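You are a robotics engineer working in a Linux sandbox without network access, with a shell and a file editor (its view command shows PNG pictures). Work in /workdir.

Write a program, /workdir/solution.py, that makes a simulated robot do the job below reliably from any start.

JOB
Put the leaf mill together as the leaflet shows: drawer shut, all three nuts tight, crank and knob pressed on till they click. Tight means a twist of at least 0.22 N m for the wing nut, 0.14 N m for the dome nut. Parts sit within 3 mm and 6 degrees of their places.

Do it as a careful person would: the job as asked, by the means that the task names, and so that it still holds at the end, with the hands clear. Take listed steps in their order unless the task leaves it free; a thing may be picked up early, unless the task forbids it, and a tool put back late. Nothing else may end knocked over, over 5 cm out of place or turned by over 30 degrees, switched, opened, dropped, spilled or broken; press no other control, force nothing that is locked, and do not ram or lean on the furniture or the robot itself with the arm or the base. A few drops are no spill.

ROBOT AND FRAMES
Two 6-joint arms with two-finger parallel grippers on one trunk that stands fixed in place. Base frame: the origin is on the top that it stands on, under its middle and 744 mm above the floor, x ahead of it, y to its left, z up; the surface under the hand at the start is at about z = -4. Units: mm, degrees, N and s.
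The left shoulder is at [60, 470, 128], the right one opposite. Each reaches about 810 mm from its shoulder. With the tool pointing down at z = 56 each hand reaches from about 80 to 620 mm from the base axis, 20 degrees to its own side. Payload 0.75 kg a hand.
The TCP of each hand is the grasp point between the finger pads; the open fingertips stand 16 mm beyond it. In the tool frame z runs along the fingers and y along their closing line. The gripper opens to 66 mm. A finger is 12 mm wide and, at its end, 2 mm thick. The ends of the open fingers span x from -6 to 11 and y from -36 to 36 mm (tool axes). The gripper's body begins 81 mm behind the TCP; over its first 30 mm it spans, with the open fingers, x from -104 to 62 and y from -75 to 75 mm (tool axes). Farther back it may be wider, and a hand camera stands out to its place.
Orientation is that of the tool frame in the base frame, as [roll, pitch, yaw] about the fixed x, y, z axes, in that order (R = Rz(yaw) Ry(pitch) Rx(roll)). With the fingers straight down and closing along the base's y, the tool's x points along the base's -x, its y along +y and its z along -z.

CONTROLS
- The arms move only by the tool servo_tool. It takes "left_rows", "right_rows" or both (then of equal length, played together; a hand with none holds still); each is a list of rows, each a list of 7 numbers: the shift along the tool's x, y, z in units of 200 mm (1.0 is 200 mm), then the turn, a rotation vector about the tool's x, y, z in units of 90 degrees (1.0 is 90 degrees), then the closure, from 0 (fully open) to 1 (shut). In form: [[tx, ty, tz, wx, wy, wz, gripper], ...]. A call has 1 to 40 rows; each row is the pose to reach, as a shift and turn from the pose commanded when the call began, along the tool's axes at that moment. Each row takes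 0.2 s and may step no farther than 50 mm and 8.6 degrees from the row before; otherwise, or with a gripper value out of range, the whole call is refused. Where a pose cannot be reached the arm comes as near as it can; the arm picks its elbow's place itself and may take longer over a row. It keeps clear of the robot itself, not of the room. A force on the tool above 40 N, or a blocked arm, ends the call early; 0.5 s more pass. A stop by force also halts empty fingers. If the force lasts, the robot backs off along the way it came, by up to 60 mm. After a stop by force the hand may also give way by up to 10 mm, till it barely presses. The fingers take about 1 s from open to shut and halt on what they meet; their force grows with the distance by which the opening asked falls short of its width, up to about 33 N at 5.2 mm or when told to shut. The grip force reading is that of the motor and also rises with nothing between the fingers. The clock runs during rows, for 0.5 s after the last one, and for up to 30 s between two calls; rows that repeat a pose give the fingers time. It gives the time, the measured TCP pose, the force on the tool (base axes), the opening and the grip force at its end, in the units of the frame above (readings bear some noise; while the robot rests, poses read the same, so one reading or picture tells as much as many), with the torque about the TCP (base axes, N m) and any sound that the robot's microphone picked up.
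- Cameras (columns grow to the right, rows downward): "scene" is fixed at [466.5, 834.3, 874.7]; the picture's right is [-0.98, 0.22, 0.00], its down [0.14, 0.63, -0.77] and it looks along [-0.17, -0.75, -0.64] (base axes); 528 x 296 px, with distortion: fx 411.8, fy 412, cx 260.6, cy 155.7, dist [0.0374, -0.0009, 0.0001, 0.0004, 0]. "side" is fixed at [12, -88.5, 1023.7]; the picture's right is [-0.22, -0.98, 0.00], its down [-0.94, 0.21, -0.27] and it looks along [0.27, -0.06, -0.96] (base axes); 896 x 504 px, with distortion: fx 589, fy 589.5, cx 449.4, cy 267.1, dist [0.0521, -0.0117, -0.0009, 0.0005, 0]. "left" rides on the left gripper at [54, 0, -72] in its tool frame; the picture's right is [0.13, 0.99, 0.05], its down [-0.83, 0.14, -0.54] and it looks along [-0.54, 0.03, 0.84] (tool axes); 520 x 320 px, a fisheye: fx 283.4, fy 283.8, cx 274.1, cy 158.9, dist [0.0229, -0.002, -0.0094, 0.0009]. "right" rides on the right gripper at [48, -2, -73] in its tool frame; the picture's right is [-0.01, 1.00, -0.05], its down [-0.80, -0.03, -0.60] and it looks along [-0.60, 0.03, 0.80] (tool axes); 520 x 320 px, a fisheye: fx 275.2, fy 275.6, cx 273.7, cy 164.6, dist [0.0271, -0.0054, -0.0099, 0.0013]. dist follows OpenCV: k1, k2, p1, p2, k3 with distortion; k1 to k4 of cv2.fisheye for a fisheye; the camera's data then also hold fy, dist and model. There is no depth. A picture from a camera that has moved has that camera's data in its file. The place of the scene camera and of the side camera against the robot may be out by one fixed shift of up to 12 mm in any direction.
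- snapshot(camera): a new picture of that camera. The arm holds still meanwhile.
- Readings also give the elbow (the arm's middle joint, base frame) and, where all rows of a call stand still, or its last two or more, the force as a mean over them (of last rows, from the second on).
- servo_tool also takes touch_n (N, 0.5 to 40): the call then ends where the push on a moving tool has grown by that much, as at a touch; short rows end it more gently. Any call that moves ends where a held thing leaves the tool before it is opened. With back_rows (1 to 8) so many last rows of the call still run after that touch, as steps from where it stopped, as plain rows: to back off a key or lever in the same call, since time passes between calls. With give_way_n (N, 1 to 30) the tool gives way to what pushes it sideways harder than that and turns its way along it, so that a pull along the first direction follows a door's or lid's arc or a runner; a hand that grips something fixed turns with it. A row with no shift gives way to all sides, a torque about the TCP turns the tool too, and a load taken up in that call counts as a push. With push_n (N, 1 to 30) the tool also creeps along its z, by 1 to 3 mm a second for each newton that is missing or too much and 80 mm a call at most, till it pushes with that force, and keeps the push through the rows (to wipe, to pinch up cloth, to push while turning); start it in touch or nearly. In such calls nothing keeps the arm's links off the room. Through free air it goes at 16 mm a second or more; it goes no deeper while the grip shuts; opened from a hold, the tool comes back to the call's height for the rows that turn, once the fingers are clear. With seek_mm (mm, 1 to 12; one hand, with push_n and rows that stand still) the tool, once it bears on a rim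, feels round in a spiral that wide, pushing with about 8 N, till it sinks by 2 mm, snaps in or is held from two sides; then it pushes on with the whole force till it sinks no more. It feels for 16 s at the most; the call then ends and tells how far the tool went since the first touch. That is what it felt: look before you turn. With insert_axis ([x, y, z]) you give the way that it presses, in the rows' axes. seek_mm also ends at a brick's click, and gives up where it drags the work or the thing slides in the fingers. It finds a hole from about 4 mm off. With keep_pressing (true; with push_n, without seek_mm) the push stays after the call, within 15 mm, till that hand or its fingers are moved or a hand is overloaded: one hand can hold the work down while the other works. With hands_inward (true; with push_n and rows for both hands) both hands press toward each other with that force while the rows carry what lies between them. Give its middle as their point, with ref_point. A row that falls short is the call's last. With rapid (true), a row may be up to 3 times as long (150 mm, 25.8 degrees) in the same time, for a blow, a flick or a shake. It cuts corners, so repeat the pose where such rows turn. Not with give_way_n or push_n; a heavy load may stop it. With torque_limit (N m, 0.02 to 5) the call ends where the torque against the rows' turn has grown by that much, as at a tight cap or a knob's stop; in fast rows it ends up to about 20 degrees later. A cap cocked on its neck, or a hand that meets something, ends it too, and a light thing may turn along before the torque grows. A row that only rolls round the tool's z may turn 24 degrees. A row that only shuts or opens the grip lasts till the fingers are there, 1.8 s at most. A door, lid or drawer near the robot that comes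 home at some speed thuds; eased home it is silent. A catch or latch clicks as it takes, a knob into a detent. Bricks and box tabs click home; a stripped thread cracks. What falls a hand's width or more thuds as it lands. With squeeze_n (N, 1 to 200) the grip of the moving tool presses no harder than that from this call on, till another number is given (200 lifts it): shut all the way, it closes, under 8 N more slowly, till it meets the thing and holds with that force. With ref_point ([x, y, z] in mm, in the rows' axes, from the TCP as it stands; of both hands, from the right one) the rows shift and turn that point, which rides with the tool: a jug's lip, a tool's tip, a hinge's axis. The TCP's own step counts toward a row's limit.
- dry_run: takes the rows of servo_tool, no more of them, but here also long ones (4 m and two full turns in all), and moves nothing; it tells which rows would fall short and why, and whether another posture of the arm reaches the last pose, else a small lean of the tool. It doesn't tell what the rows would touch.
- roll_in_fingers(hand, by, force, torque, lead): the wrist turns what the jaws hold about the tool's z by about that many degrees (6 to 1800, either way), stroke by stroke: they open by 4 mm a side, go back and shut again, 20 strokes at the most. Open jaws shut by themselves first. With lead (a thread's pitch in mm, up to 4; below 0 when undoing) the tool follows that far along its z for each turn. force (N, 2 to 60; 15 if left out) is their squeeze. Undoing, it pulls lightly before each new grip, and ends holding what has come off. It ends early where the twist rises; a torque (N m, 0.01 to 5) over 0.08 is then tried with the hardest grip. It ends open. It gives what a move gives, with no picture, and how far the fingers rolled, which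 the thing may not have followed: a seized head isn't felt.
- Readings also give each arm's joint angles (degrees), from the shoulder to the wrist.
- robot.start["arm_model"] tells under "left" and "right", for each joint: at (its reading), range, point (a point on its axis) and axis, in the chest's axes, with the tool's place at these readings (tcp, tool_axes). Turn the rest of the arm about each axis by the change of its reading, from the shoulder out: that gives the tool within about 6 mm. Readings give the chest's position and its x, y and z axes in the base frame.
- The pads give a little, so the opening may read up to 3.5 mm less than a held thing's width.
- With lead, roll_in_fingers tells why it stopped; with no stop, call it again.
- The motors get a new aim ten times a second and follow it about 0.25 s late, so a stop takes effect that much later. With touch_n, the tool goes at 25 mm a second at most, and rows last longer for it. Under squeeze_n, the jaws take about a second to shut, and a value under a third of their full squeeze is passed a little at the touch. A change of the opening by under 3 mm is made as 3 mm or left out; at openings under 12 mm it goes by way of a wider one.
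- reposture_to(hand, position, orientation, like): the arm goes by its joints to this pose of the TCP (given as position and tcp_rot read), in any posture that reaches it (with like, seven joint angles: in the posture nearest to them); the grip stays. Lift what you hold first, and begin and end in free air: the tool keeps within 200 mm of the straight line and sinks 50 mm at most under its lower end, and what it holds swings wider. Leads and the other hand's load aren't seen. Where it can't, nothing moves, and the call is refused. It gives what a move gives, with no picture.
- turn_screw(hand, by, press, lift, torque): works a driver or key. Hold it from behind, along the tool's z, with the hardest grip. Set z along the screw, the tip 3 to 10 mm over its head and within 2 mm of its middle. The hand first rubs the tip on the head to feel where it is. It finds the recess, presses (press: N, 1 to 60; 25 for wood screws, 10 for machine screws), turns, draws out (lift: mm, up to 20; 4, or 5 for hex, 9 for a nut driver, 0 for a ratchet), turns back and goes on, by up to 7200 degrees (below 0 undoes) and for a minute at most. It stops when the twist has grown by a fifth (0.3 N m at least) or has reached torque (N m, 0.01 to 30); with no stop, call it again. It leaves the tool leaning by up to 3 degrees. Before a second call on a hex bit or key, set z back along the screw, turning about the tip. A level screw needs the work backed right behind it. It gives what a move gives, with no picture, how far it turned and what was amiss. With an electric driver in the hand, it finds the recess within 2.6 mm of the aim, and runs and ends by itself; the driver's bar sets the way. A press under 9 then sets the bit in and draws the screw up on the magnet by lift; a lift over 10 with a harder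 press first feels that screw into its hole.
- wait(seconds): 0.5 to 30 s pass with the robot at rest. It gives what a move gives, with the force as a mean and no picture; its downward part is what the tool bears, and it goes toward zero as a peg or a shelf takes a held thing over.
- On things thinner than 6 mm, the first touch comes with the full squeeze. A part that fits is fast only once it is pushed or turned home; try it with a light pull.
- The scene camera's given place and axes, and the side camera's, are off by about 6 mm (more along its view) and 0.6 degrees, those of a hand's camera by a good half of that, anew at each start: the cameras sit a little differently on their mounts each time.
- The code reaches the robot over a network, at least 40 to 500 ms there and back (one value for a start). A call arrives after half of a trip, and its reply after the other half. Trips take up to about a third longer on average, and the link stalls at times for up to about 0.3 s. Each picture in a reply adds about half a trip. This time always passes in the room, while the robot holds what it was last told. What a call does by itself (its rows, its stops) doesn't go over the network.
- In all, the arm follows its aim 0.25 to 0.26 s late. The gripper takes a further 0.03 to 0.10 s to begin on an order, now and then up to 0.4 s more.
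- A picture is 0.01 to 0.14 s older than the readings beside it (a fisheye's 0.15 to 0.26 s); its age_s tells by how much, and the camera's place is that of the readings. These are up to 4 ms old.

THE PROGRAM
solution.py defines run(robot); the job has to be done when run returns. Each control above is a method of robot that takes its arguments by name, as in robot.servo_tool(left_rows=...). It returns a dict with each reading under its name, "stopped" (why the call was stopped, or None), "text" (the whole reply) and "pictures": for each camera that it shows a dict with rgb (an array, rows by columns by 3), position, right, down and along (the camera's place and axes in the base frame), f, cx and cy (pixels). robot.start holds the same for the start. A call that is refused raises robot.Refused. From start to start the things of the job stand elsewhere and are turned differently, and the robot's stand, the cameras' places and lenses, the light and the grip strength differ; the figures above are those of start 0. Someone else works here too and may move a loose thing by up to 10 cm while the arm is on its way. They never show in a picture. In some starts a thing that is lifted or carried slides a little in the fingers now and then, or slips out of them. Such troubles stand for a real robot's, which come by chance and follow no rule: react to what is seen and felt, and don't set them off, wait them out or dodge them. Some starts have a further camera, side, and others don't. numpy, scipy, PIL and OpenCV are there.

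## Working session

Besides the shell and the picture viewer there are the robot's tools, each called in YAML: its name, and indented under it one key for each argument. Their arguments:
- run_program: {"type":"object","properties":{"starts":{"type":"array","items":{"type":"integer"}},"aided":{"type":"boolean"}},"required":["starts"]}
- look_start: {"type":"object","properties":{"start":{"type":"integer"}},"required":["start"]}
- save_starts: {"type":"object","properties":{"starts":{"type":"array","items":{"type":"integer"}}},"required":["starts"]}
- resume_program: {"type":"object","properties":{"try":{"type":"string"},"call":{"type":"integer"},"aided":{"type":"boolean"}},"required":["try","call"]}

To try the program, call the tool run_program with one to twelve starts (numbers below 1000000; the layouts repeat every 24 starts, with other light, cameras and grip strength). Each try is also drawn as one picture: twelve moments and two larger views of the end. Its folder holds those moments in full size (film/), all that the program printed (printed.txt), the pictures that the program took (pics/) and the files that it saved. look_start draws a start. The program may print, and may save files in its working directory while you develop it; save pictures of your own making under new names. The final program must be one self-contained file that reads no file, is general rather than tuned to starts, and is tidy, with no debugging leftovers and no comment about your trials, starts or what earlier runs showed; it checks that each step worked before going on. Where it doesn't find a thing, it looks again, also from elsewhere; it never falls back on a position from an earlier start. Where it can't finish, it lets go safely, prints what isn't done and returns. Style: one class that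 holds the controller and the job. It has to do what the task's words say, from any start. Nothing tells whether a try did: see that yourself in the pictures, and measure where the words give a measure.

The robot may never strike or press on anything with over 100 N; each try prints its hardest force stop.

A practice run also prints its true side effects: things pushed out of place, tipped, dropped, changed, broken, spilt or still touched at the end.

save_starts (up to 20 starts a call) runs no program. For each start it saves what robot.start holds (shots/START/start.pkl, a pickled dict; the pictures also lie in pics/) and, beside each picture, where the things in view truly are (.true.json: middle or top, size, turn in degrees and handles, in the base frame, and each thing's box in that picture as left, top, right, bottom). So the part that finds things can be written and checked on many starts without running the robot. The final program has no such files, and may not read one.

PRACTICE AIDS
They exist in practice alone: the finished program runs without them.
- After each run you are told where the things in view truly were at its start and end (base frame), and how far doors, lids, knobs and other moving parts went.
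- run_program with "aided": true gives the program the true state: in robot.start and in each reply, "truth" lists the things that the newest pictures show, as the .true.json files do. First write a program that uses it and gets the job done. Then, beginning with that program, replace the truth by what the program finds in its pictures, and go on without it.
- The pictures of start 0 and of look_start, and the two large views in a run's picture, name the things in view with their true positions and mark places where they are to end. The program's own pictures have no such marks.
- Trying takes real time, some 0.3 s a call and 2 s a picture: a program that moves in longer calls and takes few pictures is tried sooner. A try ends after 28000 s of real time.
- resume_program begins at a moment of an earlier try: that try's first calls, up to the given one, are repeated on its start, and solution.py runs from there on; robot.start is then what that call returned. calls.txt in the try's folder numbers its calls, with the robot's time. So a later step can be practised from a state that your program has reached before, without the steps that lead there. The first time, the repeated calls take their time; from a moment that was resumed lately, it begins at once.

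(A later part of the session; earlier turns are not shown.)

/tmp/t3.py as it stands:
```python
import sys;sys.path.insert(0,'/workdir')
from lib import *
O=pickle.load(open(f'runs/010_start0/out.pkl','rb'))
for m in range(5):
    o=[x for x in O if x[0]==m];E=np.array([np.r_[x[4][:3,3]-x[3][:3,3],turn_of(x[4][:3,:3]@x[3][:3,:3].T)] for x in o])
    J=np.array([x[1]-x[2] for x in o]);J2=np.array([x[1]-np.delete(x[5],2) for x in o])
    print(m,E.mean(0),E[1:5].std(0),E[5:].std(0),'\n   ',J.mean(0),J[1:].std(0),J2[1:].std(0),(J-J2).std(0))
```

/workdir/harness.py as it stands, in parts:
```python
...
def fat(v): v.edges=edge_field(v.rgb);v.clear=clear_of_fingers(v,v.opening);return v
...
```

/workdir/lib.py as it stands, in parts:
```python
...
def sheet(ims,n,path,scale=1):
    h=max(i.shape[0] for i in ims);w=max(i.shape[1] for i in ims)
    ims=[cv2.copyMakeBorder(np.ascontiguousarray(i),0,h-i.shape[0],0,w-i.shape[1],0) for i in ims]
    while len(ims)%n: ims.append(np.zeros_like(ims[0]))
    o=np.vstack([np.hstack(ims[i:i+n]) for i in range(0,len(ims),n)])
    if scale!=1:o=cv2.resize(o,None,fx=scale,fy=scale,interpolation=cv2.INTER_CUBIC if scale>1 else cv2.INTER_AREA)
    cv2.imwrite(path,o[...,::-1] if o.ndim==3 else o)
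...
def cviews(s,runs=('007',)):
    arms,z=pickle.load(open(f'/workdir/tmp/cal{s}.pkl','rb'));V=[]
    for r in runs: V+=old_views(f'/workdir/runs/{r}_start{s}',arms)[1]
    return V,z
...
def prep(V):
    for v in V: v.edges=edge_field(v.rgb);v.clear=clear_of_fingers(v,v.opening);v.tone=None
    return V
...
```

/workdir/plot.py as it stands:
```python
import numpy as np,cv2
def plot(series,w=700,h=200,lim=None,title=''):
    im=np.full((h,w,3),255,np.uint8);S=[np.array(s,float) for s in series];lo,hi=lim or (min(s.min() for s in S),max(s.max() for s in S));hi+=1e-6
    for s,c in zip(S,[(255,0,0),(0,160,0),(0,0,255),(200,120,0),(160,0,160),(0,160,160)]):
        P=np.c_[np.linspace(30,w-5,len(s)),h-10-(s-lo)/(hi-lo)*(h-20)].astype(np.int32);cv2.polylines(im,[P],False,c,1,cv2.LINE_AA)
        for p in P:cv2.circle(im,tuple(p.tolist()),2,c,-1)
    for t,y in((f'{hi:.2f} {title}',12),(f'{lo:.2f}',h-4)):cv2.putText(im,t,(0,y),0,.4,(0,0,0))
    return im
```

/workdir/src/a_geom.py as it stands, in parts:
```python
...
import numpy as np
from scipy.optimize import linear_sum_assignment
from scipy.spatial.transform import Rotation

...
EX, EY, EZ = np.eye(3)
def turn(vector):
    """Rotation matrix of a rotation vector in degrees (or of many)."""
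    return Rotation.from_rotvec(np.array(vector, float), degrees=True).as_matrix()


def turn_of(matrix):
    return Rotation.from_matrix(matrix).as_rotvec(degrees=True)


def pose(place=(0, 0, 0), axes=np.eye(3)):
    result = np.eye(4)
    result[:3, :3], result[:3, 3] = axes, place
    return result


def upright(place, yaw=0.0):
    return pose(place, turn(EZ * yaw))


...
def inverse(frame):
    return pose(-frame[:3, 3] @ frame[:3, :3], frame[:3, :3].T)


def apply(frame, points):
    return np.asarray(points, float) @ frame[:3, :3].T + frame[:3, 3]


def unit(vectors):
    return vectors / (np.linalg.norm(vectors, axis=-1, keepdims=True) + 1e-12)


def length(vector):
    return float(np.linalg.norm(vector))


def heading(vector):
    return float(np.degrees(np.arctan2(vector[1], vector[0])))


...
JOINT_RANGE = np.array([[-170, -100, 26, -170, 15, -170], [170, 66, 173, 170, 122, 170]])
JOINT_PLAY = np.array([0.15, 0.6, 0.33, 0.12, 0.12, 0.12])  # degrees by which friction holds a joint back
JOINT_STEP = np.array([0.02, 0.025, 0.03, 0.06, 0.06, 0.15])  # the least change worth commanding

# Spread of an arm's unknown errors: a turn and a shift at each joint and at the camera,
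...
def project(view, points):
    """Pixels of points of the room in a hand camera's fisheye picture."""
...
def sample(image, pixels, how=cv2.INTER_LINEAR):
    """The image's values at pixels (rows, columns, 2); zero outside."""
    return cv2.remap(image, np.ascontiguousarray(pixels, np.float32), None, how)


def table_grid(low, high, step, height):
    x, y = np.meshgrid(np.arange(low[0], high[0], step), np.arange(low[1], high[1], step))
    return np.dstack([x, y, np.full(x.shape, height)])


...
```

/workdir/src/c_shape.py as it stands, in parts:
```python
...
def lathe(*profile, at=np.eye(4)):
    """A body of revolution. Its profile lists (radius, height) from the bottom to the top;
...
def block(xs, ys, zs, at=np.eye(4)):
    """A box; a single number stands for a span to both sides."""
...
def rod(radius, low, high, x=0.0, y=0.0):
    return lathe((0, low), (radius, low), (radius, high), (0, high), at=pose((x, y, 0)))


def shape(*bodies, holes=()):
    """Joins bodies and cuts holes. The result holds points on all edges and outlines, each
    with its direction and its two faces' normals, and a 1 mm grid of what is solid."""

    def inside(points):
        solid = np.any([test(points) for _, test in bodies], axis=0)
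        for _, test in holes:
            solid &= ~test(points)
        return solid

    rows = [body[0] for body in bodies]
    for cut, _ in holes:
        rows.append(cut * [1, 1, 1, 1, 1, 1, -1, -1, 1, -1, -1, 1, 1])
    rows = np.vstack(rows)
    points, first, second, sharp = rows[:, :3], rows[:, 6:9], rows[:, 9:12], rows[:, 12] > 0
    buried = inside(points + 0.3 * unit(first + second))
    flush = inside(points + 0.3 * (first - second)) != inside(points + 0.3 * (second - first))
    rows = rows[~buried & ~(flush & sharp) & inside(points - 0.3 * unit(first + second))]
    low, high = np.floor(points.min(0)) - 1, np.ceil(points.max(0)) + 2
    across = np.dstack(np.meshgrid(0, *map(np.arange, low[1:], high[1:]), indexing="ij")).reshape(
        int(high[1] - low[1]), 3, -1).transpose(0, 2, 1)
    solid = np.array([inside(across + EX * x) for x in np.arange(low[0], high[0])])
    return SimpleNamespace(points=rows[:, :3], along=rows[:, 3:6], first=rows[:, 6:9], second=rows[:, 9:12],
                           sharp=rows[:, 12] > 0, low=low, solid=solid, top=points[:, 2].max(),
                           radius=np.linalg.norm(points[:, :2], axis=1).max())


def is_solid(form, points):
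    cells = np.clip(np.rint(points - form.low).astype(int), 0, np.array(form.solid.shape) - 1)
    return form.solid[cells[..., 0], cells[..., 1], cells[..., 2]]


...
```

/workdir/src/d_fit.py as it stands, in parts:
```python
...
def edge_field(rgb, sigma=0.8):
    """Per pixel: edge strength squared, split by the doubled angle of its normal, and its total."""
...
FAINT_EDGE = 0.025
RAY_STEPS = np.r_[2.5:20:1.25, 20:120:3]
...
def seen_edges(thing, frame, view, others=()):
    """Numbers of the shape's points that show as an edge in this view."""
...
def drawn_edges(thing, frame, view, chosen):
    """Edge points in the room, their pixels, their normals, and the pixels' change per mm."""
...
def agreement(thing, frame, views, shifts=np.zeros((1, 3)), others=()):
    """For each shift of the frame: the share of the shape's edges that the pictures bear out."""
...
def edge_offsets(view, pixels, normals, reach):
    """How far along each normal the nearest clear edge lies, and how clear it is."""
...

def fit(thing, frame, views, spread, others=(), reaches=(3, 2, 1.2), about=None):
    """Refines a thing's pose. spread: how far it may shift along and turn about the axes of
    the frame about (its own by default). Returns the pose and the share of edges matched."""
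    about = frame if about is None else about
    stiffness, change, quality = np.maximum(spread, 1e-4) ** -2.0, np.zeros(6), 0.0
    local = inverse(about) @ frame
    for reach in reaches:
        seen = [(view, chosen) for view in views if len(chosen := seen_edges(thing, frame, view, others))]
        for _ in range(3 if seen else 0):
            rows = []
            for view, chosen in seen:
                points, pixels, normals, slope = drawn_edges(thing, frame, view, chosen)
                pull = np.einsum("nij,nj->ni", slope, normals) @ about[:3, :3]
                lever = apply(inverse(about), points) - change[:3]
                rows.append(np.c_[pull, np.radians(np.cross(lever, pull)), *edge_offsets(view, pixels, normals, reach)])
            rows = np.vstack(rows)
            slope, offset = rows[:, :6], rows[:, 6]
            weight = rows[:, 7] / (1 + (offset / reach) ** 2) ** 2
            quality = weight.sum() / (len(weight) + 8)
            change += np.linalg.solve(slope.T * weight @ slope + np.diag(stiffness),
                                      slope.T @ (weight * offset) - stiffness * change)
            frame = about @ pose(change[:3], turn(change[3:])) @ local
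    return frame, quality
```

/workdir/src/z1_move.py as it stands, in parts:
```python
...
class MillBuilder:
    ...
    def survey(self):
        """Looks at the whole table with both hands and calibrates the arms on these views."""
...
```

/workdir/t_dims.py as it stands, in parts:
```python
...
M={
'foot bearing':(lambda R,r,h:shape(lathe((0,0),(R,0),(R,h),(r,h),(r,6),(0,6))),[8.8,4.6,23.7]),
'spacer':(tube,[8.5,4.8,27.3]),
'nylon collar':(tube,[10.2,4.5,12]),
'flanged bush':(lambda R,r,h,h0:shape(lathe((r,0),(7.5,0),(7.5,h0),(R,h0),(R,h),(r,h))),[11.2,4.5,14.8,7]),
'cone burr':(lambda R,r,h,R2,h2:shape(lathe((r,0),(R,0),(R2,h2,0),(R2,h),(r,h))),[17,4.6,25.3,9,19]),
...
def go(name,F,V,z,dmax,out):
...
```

run_program:
  starts: [0]
  aided: true

```text
start 0: the program ran to its end; ended at 154 s after 72 calls; force stops 0; side effects: none; picture: runs/010_start0/film.png
truly, at the start (base frame, mm): powder drawer middle [238.0, 19.0, 18.0], turned -107.0 degrees; foot bearing middle [217.0, -342.0, 8.0], turned -85.0 degrees; spindle middle [562.0, -411.0, 71.0], turned -37.0 degrees; cone burr middle [330.0, -315.0, 9.0], turned -87.0 degrees; ring burr middle [299.0, -501.0, 10.0], turned -97.0 degrees; spacer middle [309.0, 192.0, 10.0], turned -84.0 degrees; spacer middle [304.0, 134.0, 10.0], turned -126.0 degrees; clamp plate middle [472.0, -94.0, 12.0], turned 67.0 degrees; copper hopper middle [429.0, 93.0, 24.0], turned -77.0 degrees; bearing bar middle [383.0, -300.0, 4.0], turned -106.0 degrees; flanged bush middle [188.0, -257.0, 3.0], turned -118.0 degrees; nylon collar middle [197.0, -169.0, 2.0], turned -99.0 degrees; wing nut middle [349.0, 131.0, 6.0], turned -80.0 degrees; wing nut middle [399.0, 193.0, 6.0], turned -73.0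 degrees; crank middle [453.0, -365.0, 12.0], turned -118.0 degrees; dome nut middle [281.0, -381.0, 6.0], turned -93.0 degrees
truly, at the end (base frame, mm): powder drawer middle [238.0, 19.0, 18.0], turned -107.0 degrees; foot bearing middle [217.0, -342.0, 8.0], turned -85.0 degrees; spindle middle [562.0, -411.0, 71.0], turned -37.0 degrees; cone burr middle [330.0, -315.0, 9.0], turned -87.0 degrees; ring burr middle [299.0, -501.0, 10.0], turned -97.0 degrees; spacer middle [309.0, 192.0, 10.0], turned -84.0 degrees; spacer middle [304.0, 134.0, 10.0], turned -126.0 degrees; clamp plate middle [472.0, -94.0, 12.0], turned 67.0 degrees; copper hopper middle [429.0, 93.0, 24.0], turned -77.0 degrees; bearing bar middle [383.0, -300.0, 4.0], turned -106.0 degrees; flanged bush middle [188.0, -257.0, 3.0], turned -118.0 degrees; nylon collar middle [197.0, -169.0, 2.0], turned -99.0 degrees; wing nut middle [349.0, 131.0, 6.0], turned -80.0 degrees; wing nut middle [399.0, 193.0, 6.0], turned -73.0 degrees; crank middle [453.0, -365.0, 12.0], turned -118.0 degrees; dome nut middle [281.0, -381.0, 6.0], turned -93.0 degrees
```

```bash
cd /workdir && python3 /tmp/t3.py
```

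```text
0 [ 1.61 -1.72  2.26 -0.4  -0.85 -0.04] [0.43 0.33 0.35 0.04 0.12 0.  ] [0.87 0.98 0.86 0.11 0.11 0.16] 
    [-0.12  0.24  0.08  0.92 -0.12 -0.22] [0.15 0.13 0.23 0.1  0.19 0.23] [0.16 0.12 0.21 0.11 0.18 0.22] [0.03 0.04 0.05 0.04 0.05 0.03]
1 [ 1.99 -1.74  1.62 -0.41 -0.89 -0.01] [0.49 0.16 0.54 0.09 0.08 0.17] [0.51 0.42 0.86 0.13 0.12 0.12] 
    [-0.09  0.21  0.02  0.95  0.   -0.16] [0.07 0.1  0.18 0.1  0.14 0.16] [0.08 0.13 0.18 0.11 0.15 0.15] [0.04 0.04 0.03 0.03 0.04 0.04]
2 [ 2.04 -1.49  1.48 -0.34 -0.89  0.05] [0.29 0.36 0.74 0.06 0.12 0.11] [0.59 0.36 0.29 0.09 0.08 0.11] 
    [-0.09  0.2  -0.    0.91  0.08 -0.1 ] [0.08 0.1  0.17 0.06 0.17 0.15] [0.07 0.11 0.15 0.07 0.15 0.13] [0.03 0.04 0.06 0.04 0.04 0.05]
3 [ 0.49 -0.51 -2.58 -0.76 -0.34  0.06] [0.75 0.25 0.59 0.1  0.01 0.12] [0.6  0.42 0.92 0.2  0.16 0.11] 
    [-0.25 -0.29 -0.09  0.74 -0.01 -0.25] [0.08 0.15 0.12 0.05 0.17 0.11] [0.08 0.14 0.11 0.06 0.15 0.11] [0.03 0.04 0.05 0.04 0.05 0.04]
4 [ 0.58 -1.04 -4.91 -1.   -0.14  0.09] [0.49 0.56 0.82 0.12 0.19 0.11] [0.54 0.45 0.59 0.15 0.07 0.1 ] 
    [-0.19 -0.47 -0.28  0.73  0.05 -0.16] [0.08 0.12 0.12 0.08 0.11 0.11] [0.07 0.12 0.12 0.07 0.13 0.1 ] [0.05 0.04 0.05 0.05 0.05 0.04]
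```

```bash
cd /workdir
cat > src/e_parts.py <<'E'


# ---------------------------------------------------------------- the parts, at their middle size

STUD_SPAN, STUD_TOP, DECK, SOCKET_TOP, CRANK_THROW, SPINDLE_LENGTH = 73.4, 118.4, 70.0, 67.0, 78.3, 144.0


def tube(outer, inner, low, high):
    return lathe((inner, low), (outer, low), (outer, high), (inner, high))


def build_forms():
    """The shape of each thing. Its origin lies in the middle of its foot, its z points up,
    and in the finished mill all are turned alike."""
    wings = [block(1.8, (0, 13), 4, at=upright((0, 0, 0), yaw) @ pose((0, 6, 8.3), turn(EX * 45))) for yaw in (0, 180)]
    return {
        "base": shape(block(48.7, 93.6, (53.3, DECK)), block(47.3, (40.4, 89.4), (9.8, 53.3)),
                      block(47.3, (-89.4, -40.4), (9.8, 53.3)), block((38, 47.3), 40.4, (9.8, 53.3)),
                      block(54.8, 105.2, (0, 9.8)), tube(32.2, 28.5, DECK, 74),
                      rod(3.5, DECK, STUD_TOP, 0, STUD_SPAN), rod(3.5, DECK, STUD_TOP, 0, -STUD_SPAN),
                      holes=[lathe((12, 53.3), (19.2, 53.3), (19.2, DECK), (0, DECK), (0, 58), (9.3, 58),
                                   (9.3, SOCKET_TOP), (12, SOCKET_TOP))]),
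        "drawer": shape(block((0, 80.5), 38.5, (0, 3)), block((0, 80.5), (35.7, 38.5), (3, 39.7)),
                        block((0, 80.5), (-38.5, -35.7), (3, 39.7)), block((77.7, 80.5), 35.7, (3, 39.7)),
                        block((0, 2.8), 35.7, (3, 39.7)), block((-8.5, 0), 44.3, (0, 44)),
                        lathe((0, 8.5), (3.5, 8.5), (3.5, 14.4), (8.2, 14.4), (8.2, 25), (0, 25),
                              at=pose((0, 0, 22.8), turn(EY * -90)))),
        "clamp plate": shape(block(28.1, 89, (0, 8.1)), holes=[
            rod(17.9, 0, 8.1), rod(4.3, 0, 8.1, 0, STUD_SPAN), rod(4.3, 0, 8.1, 0, -STUD_SPAN)]),
        "hopper": shape(lathe((14.1, 0), (16.8, 0), (16.8, 7), (25.9, 7), (35.8, 30, 0), (45, 56), (42.2, 56),
                              (33.3, 30, 0), (14.1, 10))),
        "peg block": shape(block(21, 21, (0, 30)), holes=[rod(4.2, 4, 30)]),
        "bearing bar": shape(block(11.6, 51.6, (8, 15.3)), block(11.6, (47.1, 51.6), (0, 8)),
                             block(11.6, (-51.6, -47.1), (0, 8)), holes=[rod(6.9, 8, 15.3)]),
        "crank": shape(tube(10.4, 4.2, 0, 10.9), block(7, (5 - CRANK_THROW, -7), (0, 10.9)),
                       rod(9.6, 0, 10.9, 0, -CRANK_THROW), rod(2.9, 10.9, 31.3, 0, -CRANK_THROW)),
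        "ring burr": shape(lathe((19.5, 0), (27, 0), (27, 27), (20.7, 27))),
        "cone burr": shape(lathe((4.4, 0), (17.8, 0), (9.3, 18.6, 0), (9.3, 25.4), (4.4, 25.4))),
        "foot bearing": shape(lathe((0, 0), (8.4, 0), (8.4, 23.4), (4.3, 23.4), (4.3, 4), (0, 4))),
        "spacer": shape(tube(8.6, 4.2, 0, 26.8)),
        "wing nut": shape(tube(7.9, 3.9, 0, 11.4), *wings),
        "flanged bush": shape(lathe((3.9, 0), (6.3, 0), (6.3, 6.5), (11.4, 6.5), (11.4, 14.3), (3.9, 14.3))),
        "nylon collar": shape(tube(10.6, 3.9, 0, 11.6)),
        "dome nut": shape(lathe((0, 0), (12.9, 0), (12.9, 11, 0), (11.6, 15, 0), (7.3, 18.5, 0), (0, 20.3, 0))),
        "knob": shape(lathe((0, 0), (8.9, 0), (8.9, 9.8, 0), (12, 14, 0), (13.7, 23, 0), (12.1, 29.9),
                            (6, 32.4, 0), (0, 33, 0))),
        "spindle": shape(rod(3.5, 0, SPINDLE_LENGTH))}
E
cat > src/f_find.py <<'E'


# ---------------------------------------------------------------- searching the table

class Chart:
    """The edges that many views agree on, as seen from above on level planes."""

    STEP = 1.4

    def __init__(self, views, height, low, high):
        self.low, self.height, self.fields, self.layers = np.array(low[:2], float), height, [], {}
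        self.size = tuple(cv2.getOptimalDFTSize(int(side / self.STEP)) for side in np.subtract(high[:2], low[:2]))
        for view in views:
            eye = view.pose[:3, 3]
            coarse = table_grid(eye - 480, eye + 480, 16, height)
            seen = coarse[self.weight(view, coarse, project(view, coarse)) > 0]
            if len(seen):
                grid = table_grid(seen.min(0) - 16, seen.max(0) + 16, self.STEP, height)
                pixels = project(view, grid)
                field = edge_field(sample(view.rgb, pixels))
                weight = self.weight(view, grid, pixels)[..., None]
                field = np.dstack([field[..., :2] / (field[..., 2:] + FAINT_EDGE ** 2) * weight, weight])
                self.fields.append((eye, grid[0, 0, :2], (field * 3000).astype(np.int16)))

    @staticmethod
    def weight(view, grid, pixels):
        offset = grid - view.pose[:3, 3]
        distance = np.linalg.norm(offset, axis=-1)
        return sample(view.clear, pixels, cv2.INTER_NEAREST) * np.clip(-offset[..., 2] / distance - 0.5, 0, 0.3) * (
            1000 / np.maximum(distance, 150))

    def layer(self, height):
        """The spectrum of the edges at that height."""
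        if height not in self.layers:
            total = np.zeros((*self.size[::-1], 3), np.float32)
            for eye, corner, field in self.fields:
                zoom = (eye[2] - height) / (eye[2] - self.height)
                shift = (eye[:2] + (corner - eye[:2]) * zoom - self.low) / self.STEP
                total += cv2.warpAffine(field, np.c_[np.eye(2) * zoom, shift], self.size)
            self.layers = dict(list(self.layers.items())[-5:])
            self.layers[height] = fft2((total[..., 0] + 1j * total[..., 1]) / (total[..., 2] + 600))
        return self.layers[height]

    def spots(self, thing, rest, yaws, count):
        """The likeliest poses of a thing that rests like this, turned by one of the yaws."""
        form, up = thing.form, rest[2, :3]
        first, second = form.first @ up > 0.01, form.second @ up > 0.01
        chosen = np.flatnonzero(((first != second) | (first & form.sharp)) & (np.abs(form.along @ up) < 0.8))
        lifted = form.points[chosen] + 0.8 * unit(form.first[chosen] + form.second[chosen])
        chosen = chosen[~is_solid(form, lifted[:, None] + up * RAY_STEPS[:, None]).any(1)]
        points = apply(rest, form.points[chosen] * thing.scale)
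        places, along = points @ [1, 1j, 0] / self.STEP, form.along[chosen] @ rest[:3, :3].T @ [1, 1j, 0]
        bands = np.round((points[:, 2].max() - points[:, 2]) / 5).astype(int)
        sizes = np.bincount(bands)
        groups = [bands == band for band in np.argsort(-sizes)[:3] if sizes[band] > 0.2 * sizes.max()]
        best, best_yaw = np.full(self.size[::-1], -1.0), np.zeros(self.size[::-1])
        for yaw in yaws:
            twist, total = np.exp(1j * np.radians(yaw)), 0
            for group in groups:
                kernel, at = np.zeros(best.shape, np.complex64), np.round(-places[group] * twist)
                np.add.at(kernel, (at.imag.astype(int) % self.size[1], at.real.astype(int) % self.size[0]),
                          -np.exp(-2j * np.angle(along[group] * twist)))
                total = total + fft2(kernel) * self.layer(round(points[group, 2].mean()))
            score = ifft2(total).real / np.sum(groups)
            best_yaw[score > best] = yaw
            best = np.maximum(best, score)
        found = []
        for _ in range(count):
            _, score, _, at = cv2.minMaxLoc(best)
            found.append((score, upright((*(self.low + np.multiply(at, self.STEP)), 0), best_yaw[at[::-1]]) @ rest))
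            cv2.circle(best, at, 9, -1, -1)
        return found


def nearest_views(thing, frame, views, count):
    """The views that show a thing best."""
    middle = apply(frame, thing.form.middle * thing.scale)
    showing = [view for view in views if sample(view.clear, project(view, middle[None, None]), cv2.INTER_NEAREST)[0, 0]]
    return sorted(showing, key=lambda view: length(view.pose[:3, 3] - middle))[:count]


def tint(thing, frame, views):
    """A thing's colour against the table's: brightness, redness and yellowness, as logarithms."""
    points, colours = apply(frame, thing.form.core * thing.scale), []
    for view in views:
        pixels = project(view, points)[:, None]
        shown = sample(view.clear, pixels, cv2.INTER_NEAREST)[:, 0] > 0
        table = np.percentile(view.rgb[::6, ::6][view.clear[::6, ::6] > 0], 65, axis=0)
        colours.append(np.log((sample(view.rgb, pixels)[shown, 0] + 10.0) / (table + 10)))
    return np.median(np.vstack(colours + [np.zeros(3)]) @ [[0.33, 1, 0], [0.34, -1, 1], [0.33, 0, -1]], axis=0)
E
python3 - <<'E'
s=open('/workdir/src/a_geom.py').read()
s=s.replace("from scipy.optimize import linear_sum_assignment\n","from scipy.fft import fft2, ifft2\nfrom scipy.ndimage import binary_erosion\nfrom scipy.spatial import cKDTree\n")
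s=s.replace("[0.15, 0.6, 0.33, 0.12, 0.12, 0.12]","[0.14, 0.62, 0.35, 0.18, 0.18, 0.1]").replace("JOINT_STEP = np.array([0.02, 0.025, 0.03, 0.06, 0.06, 0.15])  # the least change worth commanding\n","")
open('/workdir/src/a_geom.py','w').write(s)
s=open('/workdir/src/c_shape.py').read()
s=s.replace('''    across = np.dstack(np.meshgrid(0, *map(np.arange, low[1:], high[1:]), indexing="ij")).reshape(
        int(high[1] - low[1]), 3, -1).transpose(0, 2, 1)
''','''    across = np.stack(np.meshgrid(0, *map(np.arange, low[1:], high[1:]), indexing="ij"), -1)[0]
''')
s=s.replace('''    return SimpleNamespace(points''','''    cells, skin = np.argwhere(solid) + low, np.argwhere(solid & ~binary_erosion(solid)) + low
    skin = skin[np.unique(skin // 2.5, axis=0, return_index=True)[1]]
    return SimpleNamespace(points''')
s=s.replace('''                           radius=np''','''                           middle=cells.mean(0), core=np.random.default_rng(0).choice(cells, 150), skin=skin,
                           radius=np''')
open('/workdir/src/c_shape.py','w').write(s)
s=open('/workdir/src/d_fit.py').read()
i=s.index("def fit(")
s=s[:i]+'''def fit(thing, frame, views, spread, others=(), reaches=(3, 2, 1.2), about=None, grow=0.0):
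    """Refines a thing's pose. spread: how far it may shift along and turn about the axes of
    the frame about (its own by default); grow: by how many percent its size may be changed.
    Returns the pose and the share of edges matched."""
    about = frame if about is None else about
    stiffness, change, quality = np.maximum([*spread, grow], 1e-4) ** -2.0, np.zeros(7), 0.0
    local, scale = inverse(about) @ frame, thing.scale
    for reach in reaches:
        seen = [(view, chosen) for view in views if len(chosen := seen_edges(thing, frame, view, others))]
        for _ in range(3 if seen else 0):
            rows = []
            for view, chosen in seen:
                points, pixels, normals, slope = drawn_edges(thing, frame, view, chosen)
                pull = np.einsum("nij,nj->ni", slope, normals)
                swell = np.einsum("ni,ni->n", pull, points - frame[:3, 3]) / 100
                pull, lever = pull @ about[:3, :3], apply(inverse(about), points) - change[:3]
                rows.append(np.c_[pull, np.radians(np.cross(lever, pull)), swell, *edge_offsets(view, pixels, normals, reach)])
            rows = np.vstack(rows)
            slope, offset = rows[:, :7], rows[:, 7]
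            weight = rows[:, 8] / (1 + (offset / reach) ** 2) ** 2
            quality = weight.sum() / (len(weight) + 8)
            change += np.linalg.solve(slope.T * weight @ slope + np.diag(stiffness),
                                      slope.T @ (weight * offset) - stiffness * change)
            frame = about @ pose(change[:3], turn(change[3:6])) @ local
            if grow:
                thing.scale = scale * (1 + change[6] / 100)
    return pose(frame[:3, 3], turn(turn_of(frame[:3, :3]))), quality
'''
open('/workdir/src/d_fit.py','w').write(s)
E
cat > t_find.py <<'E'
from harness import *
t0=time.process_time();FORMS=build_forms();print('forms',time.process_time()-t0)
NM={'powder drawer':'drawer','copper hopper':'hopper'}
PER={'drawer':360,'clamp plate':180,'peg block':90,'bearing bar':180,'crank':360,'wing nut':180}
res={}
for s in map(int,sys.argv[1:]):
    arms,z,V,truth=pickle.load(open(f'data/survey{s}.pkl','rb'));[fat(v) for v in V]
    t0=time.process_time();C=Chart(V,z,(10,-620),(640,360));t1=time.process_time()
    t=SimpleNamespace(form=FORMS['base'],scale=1);B=[]
    for t.scale in np.arange(.93,1.13,.02): B.append((*C.spots(t,upright((0,0,z)),np.arange(-12,13,2),1)[0],t.scale))
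    sc,F,t.scale=max(B,key=lambda b:b[0]);W=nearest_views(t,F,V,8);F,q=fit(t,F,W,[5,5,0,0,0,5],grow=3);S=t.scale
    print(s,'mill',round(sc,2),F[:3,3],round(heading(F[:3,0]),1),'scale %.3f'%S,'q %.2f'%q,[x['size'] for x in truth if x['name']=='clamp plate'],t1-t0,time.process_time()-t1)
    R={'base':[(sc,q,0,F,tint(t,F,W))]}
    for n,f in FORMS.items():
        if n in('base','spindle'):continue
        t=SimpleNamespace(form=f,scale=S);R[n]=[]
        for sc,F in C.spots(t,upright((0,0,z+12.5*S*(n=='clamp plate'))),np.arange(0,PER.get(n,1),min(15,260/f.radius)),8 if f.radius<25 else 3):
            W=nearest_views(t,F,V,4);F,q=fit(t,F,W,[3,3,0,0,0,8*(n in PER)],reaches=(2,1.2));R[n].append((sc,q,agreement(t,F,W)[0],F,tint(t,F,W)))
    print('  t',time.process_time()-t0)
    pickle.dump((S,R,truth),open(f'tmp/cand{s}.pkl','wb'))
E
(python3 t_find.py 0 1 2 3 > /tmp/o1 2>&1 & python3 t_find.py 4 5 6 7 > /tmp/o2 2>&1; wait); cat /tmp/o1 /tmp/o2
```

```text
forms 1.134310993
0 mill 0.55 [ 344.78 -128.08   -4.11] 1.0 scale 0.983 q 0.38 [[175.0, 56.0, 8.0]] 1.0289169599999999 2.0935965399999996
  t 6.959688057
1 mill 0.59 [293.84 -74.83  -0.94] 0.9 scale 1.003 q 0.41 [[178.0, 57.0, 8.0]] 0.9060948299999989 1.989230891
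  t 6.918816926
2 mill 0.59 [ 321.3  -110.82   -9.26] 2.0 scale 1.001 q 0.39 [[178.0, 57.0, 8.0]] 0.9370671299999991 1.9439674250000003
  t 6.912907209
3 mill 0.6 [349.03 -88.    -8.51] 5.0 scale 0.992 q 0.39 [[176.0, 56.0, 8.0]] 0.8985052309999979 2.026749829
  t 7.170299462999999
forms 1.1501826149999999
4 mill 0.58 [ 327.21 -144.97   -2.83] -1.8 scale 1.042 q 0.40 [[185.0, 59.0, 8.0]] 1.076974729 2.160774802
  t 7.2490511269999995
5 mill 0.62 [ 344.55 -115.7    -1.45] 1.2 scale 0.978 q 0.38 [[175.0, 56.0, 8.0]] 0.9309975670000004 1.9765030199999991
  t 7.003612456999999
6 mill 0.61 [342.09 -81.23  -4.36] 1.5 scale 0.998 q 0.43 [[177.0, 56.0, 8.0]] 0.8335090100000002 1.8983303000000014
  t 6.775034947000002
7 mill 0.56 [ 347.73 -111.75   -1.38] 0.5 scale 0.996 q 0.39 [[178.0, 57.0, 8.0]] 0.8427233789999988 1.908219429999999
  t 6.855973504000001
```

```bash
cd /workdir && cat > /tmp/t4.py <<'E'
import sys;sys.path.insert(0,'/workdir')
from harness import *
NM={'powder drawer':'drawer','copper hopper':'hopper'}
D={}
for s in range(8):
    S,R,T=pickle.load(open(f'tmp/cand{s}.pkl','rb'))
    for n,L in R.items():
        for k,(sc,q,a,F,c) in enumerate(L):
            p=apply(F,{'drawer':[30,0,0],'crank':[0,-39,0]}.get(n,[0,0,0]));t=min(T,key=lambda t:length(p[:2]-t['centre'][:2]));d=length(p[:2]-t['centre'][:2])
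            lab=NM.get(t['name'],t['name']) if d<22 else 'mill' if (abs(apply(inverse(R['base'][0][3]),p)[:2])<[55,105]).all() else '-'
            if lab=='spindle':lab='peg block'
            D.setdefault(n,[]).append((s,k,lab,sc,q,a,c,p))
for n,L in D.items():
    G=[x for x in L if x[2]==n or n=='base'];B=sorted([x for x in L if x[2]!=n],key=lambda x:-x[4])
    if G:
        A=np.array([[*x[3:6],*x[6]] for x in G]);print(n,len(G),'rank',[x[1] for x in G],'min',A.min(0)[:3],'mean',A.mean(0),'sd',A.std(0)[3:])
    for x in B[:12 if n=='knob' else 3*(n!='base')]: print('     ',x[0],x[1],x[2],np.array(x[3:6]),x[6],x[7][:2].round() if x[2]=='-' else '')
E
python3 /tmp/t4.py
```

```text
base 8 rank [0, 0, 0, 0, 0, 0, 0, 0] min [0.55 0.38 0.  ] mean [ 0.59  0.4   0.   -0.32  0.19  0.08] sd [0.12 0.08 0.14]
drawer 19 rank [0, 1, 2, 0, 1, 2, 0, 2, 0, 2, 0, 2, 0, 1, 2, 0, 2, 0, 2] min [0.42 0.25 0.33] mean [ 0.56  0.35  0.52 -0.37  0.1   0.14] sd [0.09 0.04 0.06]
      2 1 - [0.63 0.44 0.59] [-0.39  0.07  0.19] [366.  68.]
      3 1 - [0.59 0.41 0.53] [-0.28  0.13  0.25] [245.  40.]
      6 1 - [0.54 0.4  0.5 ] [-0.33  0.09  0.06] [239.  24.]
clamp plate 24 rank [0, 1, 2, 0, 1, 2, 0, 1, 2, 0, 1, 2, 0, 1, 2, 0, 1, 2, 0, 1, 2, 0, 1, 2] min [0.33 0.29 0.36] mean [ 0.5   0.43  0.56 -0.37  0.56 -0.15] sd [0.11 0.08 0.1 ]
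hopper 18 rank [0, 1, 2, 0, 1, 2, 0, 2, 0, 2, 0, 2, 0, 1, 0, 1, 0, 2] min [0.25 0.09 0.19] mean [ 0.54  0.31  0.51 -1.14  0.44  0.62] sd [0.22 0.11 0.24]
      6 2 - [0.3  0.18 0.29] [-0.22 -0.06 -0.21] [14. -0.]
      7 1 - [0.3  0.13 0.06] [ 0.44 -0.09 -0.19] [636.  -2.]
      2 1 - [0.29 0.12 0.06] [ 0.08 -0.06 -0.14] [636.  -4.]
peg block 1 rank [2] min [0.27 0.22 0.24] mean [ 0.27  0.22  0.24 -0.41  0.28  0.28] sd [0. 0. 0.]
      6 1 - [0.25 0.25 0.24] [-0.13 -0.24 -0.01] [ 220. -551.]
      5 2 - [0.24 0.23 0.19] [-0.2  -0.24 -0.05] [ 256. -582.]
      7 2 - [0.27 0.22 0.09] [ 0.46 -0.05 -0.18] [ 617. -235.]
bearing bar 22 rank [0, 1, 2, 0, 1, 2, 0, 1, 2, 0, 0, 1, 2, 0, 1, 2, 0, 1, 2, 0, 1, 2] min [0.42 0.32 0.39] mean [ 0.57  0.47  0.56 -0.32  0.55 -0.21] sd [0.08 0.14 0.12]
      3 2 - [0.47 0.27 0.39] [-0.09  0.03 -0.  ] [ 182. -494.]
      3 1 - [0.48 0.26 0.44] [-0.09  0.03 -0.  ] [ 182. -482.]
crank 16 rank [0, 1, 0, 1, 2, 0, 1, 0, 0, 1, 0, 1, 0, 1, 0, 1] min [0.44 0.26 0.38] mean [ 0.65  0.46  0.63 -0.46 -0.11 -0.21] sd [0.13 0.04 0.04]
      7 2 - [0.46 0.27 0.35] [-0.84  0.   -0.2 ] [ 166. -461.]
      2 2 - [0.5  0.24 0.29] [-1.09 -0.03 -0.2 ] [ 161. -481.]
      6 2 - [0.43 0.23 0.27] [-0.94 -0.03 -0.2 ] [ 173. -477.]
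ring burr 11 rank [0, 0, 0, 2, 0, 0, 2, 0, 0, 0, 2] min [0.24 0.12 0.24] mean [ 0.51  0.47  0.63 -0.65 -0.04 -0.11] sd [0.12 0.04 0.08]
      0 1 - [0.39 0.28 0.45] [ 0.33 -0.09 -0.12] [238. 343.]
      3 1 - [0.37 0.25 0.43] [ 0.33 -0.1  -0.01] [192. 345.]
      3 2 - [0.27 0.24 0.39] [-0.06  0.03  0.25] [342. 329.]
cone burr 8 rank [0, 0, 0, 0, 0, 0, 0, 0] min [0.54 0.59 0.66] mean [ 0.62  0.63  0.73 -0.32 -0.02 -0.04] sd [0.15 0.03 0.07]
      2 2 spacer [0.46 0.42 0.56] [-0.62 -0.02 -0.07] 
      7 2 spacer [0.45 0.41 0.54] [-0.58 -0.02 -0.1 ] 
      2 1 spacer [0.48 0.39 0.57] [-0.66 -0.02 -0.05] 
foot bearing 8 rank [0, 2, 1, 0, 0, 0, 1, 0] min [0.56 0.52 0.7 ] mean [ 0.59  0.61  0.76 -0.44  0.16  0.58] sd [0.14 0.07 0.15]
      2 2 spacer [0.5  0.64 0.79] [-0.88 -0.08 -0.19] 
      0 3 spacer [0.49 0.64 0.77] [-1.   -0.11 -0.14] 
      0 2 spacer [0.53 0.63 0.78] [-1.01 -0.11 -0.17] 
spacer 16 rank [1, 2, 0, 1, 1, 2, 0, 2, 0, 1, 1, 2, 1, 2, 0, 2] min [0.69 0.69 0.8 ] mean [ 0.76  0.76  0.84 -0.9  -0.06 -0.17] sd [0.11 0.05 0.05]
      6 3 foot bearing [0.62 0.6  0.8 ] [-0.31  0.17  0.31] 
      5 3 foot bearing [0.67 0.54 0.78] [-0.32  0.15  0.6 ] 
      2 3 foot bearing [0.5  0.52 0.75] [-0.64  0.07  0.69] 
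wing nut 11 rank [0, 1, 1, 6, 0, 1, 0, 2, 0, 2, 4] min [0.33 0.4  0.39] mean [ 0.35  0.43  0.45 -0.52  0.12  0.74] sd [0.14 0.03 0.2 ]
      0 3 - [0.34 0.19 0.23] [-0.54 -0.06  0.04] [ 319. -573.]
      7 0 - [0.36 0.18 0.15] [-0.76 -0.04 -0.23] [ 57. 363.]
      4 4 - [0.34 0.18 0.18] [-1.21 -0.02 -0.17] [ 162. -444.]
flanged bush 8 rank [1, 0, 0, 0, 0, 0, 1, 0] min [0.76 0.59 0.77] mean [ 0.82  0.68  0.81 -0.32  0.12  0.64] sd [0.11 0.06 0.19]
      6 0 nylon collar [0.85 0.62 0.91] [ 0.54 -0.06 -0.21] 
      5 1 nylon collar [0.8  0.59 0.88] [ 0.39 -0.05 -0.3 ] 
      7 1 nylon collar [0.81 0.56 0.9 ] [ 0.36 -0.07 -0.21] 
nylon collar 8 rank [0, 0, 0, 0, 0, 0, 0, 0] min [0.81 0.67 0.81] mean [ 0.88  0.72  0.86  0.35 -0.08 -0.2 ] sd [0.13 0.03 0.06]
      0 2 - [0.63 0.57 0.64] [-0.68 -0.12 -0.13] [ 469. -329.]
      2 3 - [0.55 0.56 0.64] [-0.57 -0.11 -0.21] [ 429. -222.]
      4 2 - [0.64 0.56 0.67] [-0.53 -0.06 -0.18] [ 465. -296.]
dome nut 8 rank [0, 0, 0, 2, 0, 1, 1, 1] min [0.67 0.57 0.73] mean [ 0.8   0.74  0.88 -0.48  0.16  0.93] sd [0.1  0.04 0.27]
      4 1 flanged bush [0.68 0.39 0.71] [-0.31  0.12  0.46] 
      1 1 flanged bush [0.76 0.37 0.72] [-0.31  0.14  0.49] 
      6 7 hopper [0.4  0.36 0.62] [-0.68 -0.   -0.06] 
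      4 0 - [0.78 0.74 0.87] [-0.76  0.14 -0.08] [ 350. -427.]
      6 0 - [0.76 0.74 0.85] [-0.62  0.12 -0.17] [ 343. -360.]
      1 0 - [0.78 0.74 0.88] [-0.8   0.09 -0.16] [ 252. -343.]
      2 0 - [0.79 0.73 0.9 ] [-0.68  0.11 -0.1 ] [ 243. -293.]
      5 0 - [0.74 0.72 0.85] [-0.57  0.15 -0.12] [452. 179.]
      0 0 - [0.73 0.69 0.79] [-0.73  0.08 -0.08] [ 497. -440.]
      7 0 - [0.69 0.67 0.8 ] [-0.47  0.17 -0.19] [ 396. -449.]
      3 0 - [0.7  0.67 0.82] [-0.62  0.06 -0.06] [ 449. -376.]
      6 1 dome nut [0.38 0.33 0.64] [-0.25  0.17  0.7 ] 
      5 3 dome nut [0.34 0.32 0.55] [-0.23  0.17  0.48] 
      7 3 dome nut [0.34 0.31 0.5 ] [-0.41  0.15  1.04] 
      2 1 dome nut [0.46 0.29 0.55] [-0.48  0.2   1.15] 
```

```bash
cd /workdir && cat > /tmp/t5.py <<'E'
import sys;sys.path.insert(0,'/workdir')
import t_dims as D
from lib import *
D.sz=(300,300);D.nv=5;out=[]
D.M['peg block']=(lambda a,b,h,r:shape(block(a,b,(0,h)),holes=[rod(r,4,h)]),[21,21,31,4.2])
D.M['wing nut']=(lambda R,r,h,t,a,b,b2,e:shape(lathe((r,0),(R,0),(R,h),(r,h)),*[block(t,(-1,a),(-b,b2),at=upright((0,0,0),y)@pose((0,6,8.3),turn(EX*e))) for y in(0,180)]),[7.9,3.9,11.4,1.8,13,4,4,45])
V,z=cviews(1,('007','005'));prep(V);T=[t for t in V[0].truth if t['name']=='wing nut']
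for t in T: D.go('wing nut',upright([*t['centre'][:2],z],t['yaw']+90),V,z,260,out)
t=SimpleNamespace(scale=1);F0=upright([480.5,-361,z]);B=[]
for a,h in[(a,h) for a in(19,21,23) for h in(27,30,33,36)]:
    t.form=D.M['peg block'][0](a,a,h,4.2);W=nearest_views(t,F0,V,6)
    B+=[(agreement(t,upright(F0[:3,3],y),W)[0],a,h,y) for y in range(0,90,3)]
print(sorted(B)[-4:]);_,a,h,y=max(B);D.M['peg block'][1][:3]=a,a,h
D.M['bearing bar']=D.M['peg block'];D.go('bearing bar',upright(F0[:3,3],y),V,z,400,out)
sheet(out,5,'tmp/a.png')
E
OPENBLAS_NUM_THREADS=1 python3 /tmp/t5.py
```

```text
wing nut 11 q 0.39 [-7.53  0.76 -0.  ] 160.2 {'R': 7.9, 'r': 3.9, 'h': 11.5, 't': 1.8, 'a': 12.8, 'b': 6.6, 'b2': 3.3, 'e': 46.5}
wing nut 5 q 0.40 [-9.41  2.11 -0.  ] -8.9 {'R': 8.1, 'r': 4.0, 'h': 10.9, 't': 1.7, 'a': 12.2, 'b': 7.0, 'b2': 3.2, 'e': 46.4}
[(np.float64(0.4579627338910357), 23, 33, 42), (np.float64(0.48451437280951604), 23, 33, 36), (np.float64(0.4852879460883882), 23, 30, 39), (np.float64(0.5150061605119106), 23, 33, 39)]
bearing bar 14 q 0.63 [0.44 1.27 0.  ] 39.9 {'a': 24.3, 'b': 24.2, 'h': 32.5, 'r': 4.3}
```

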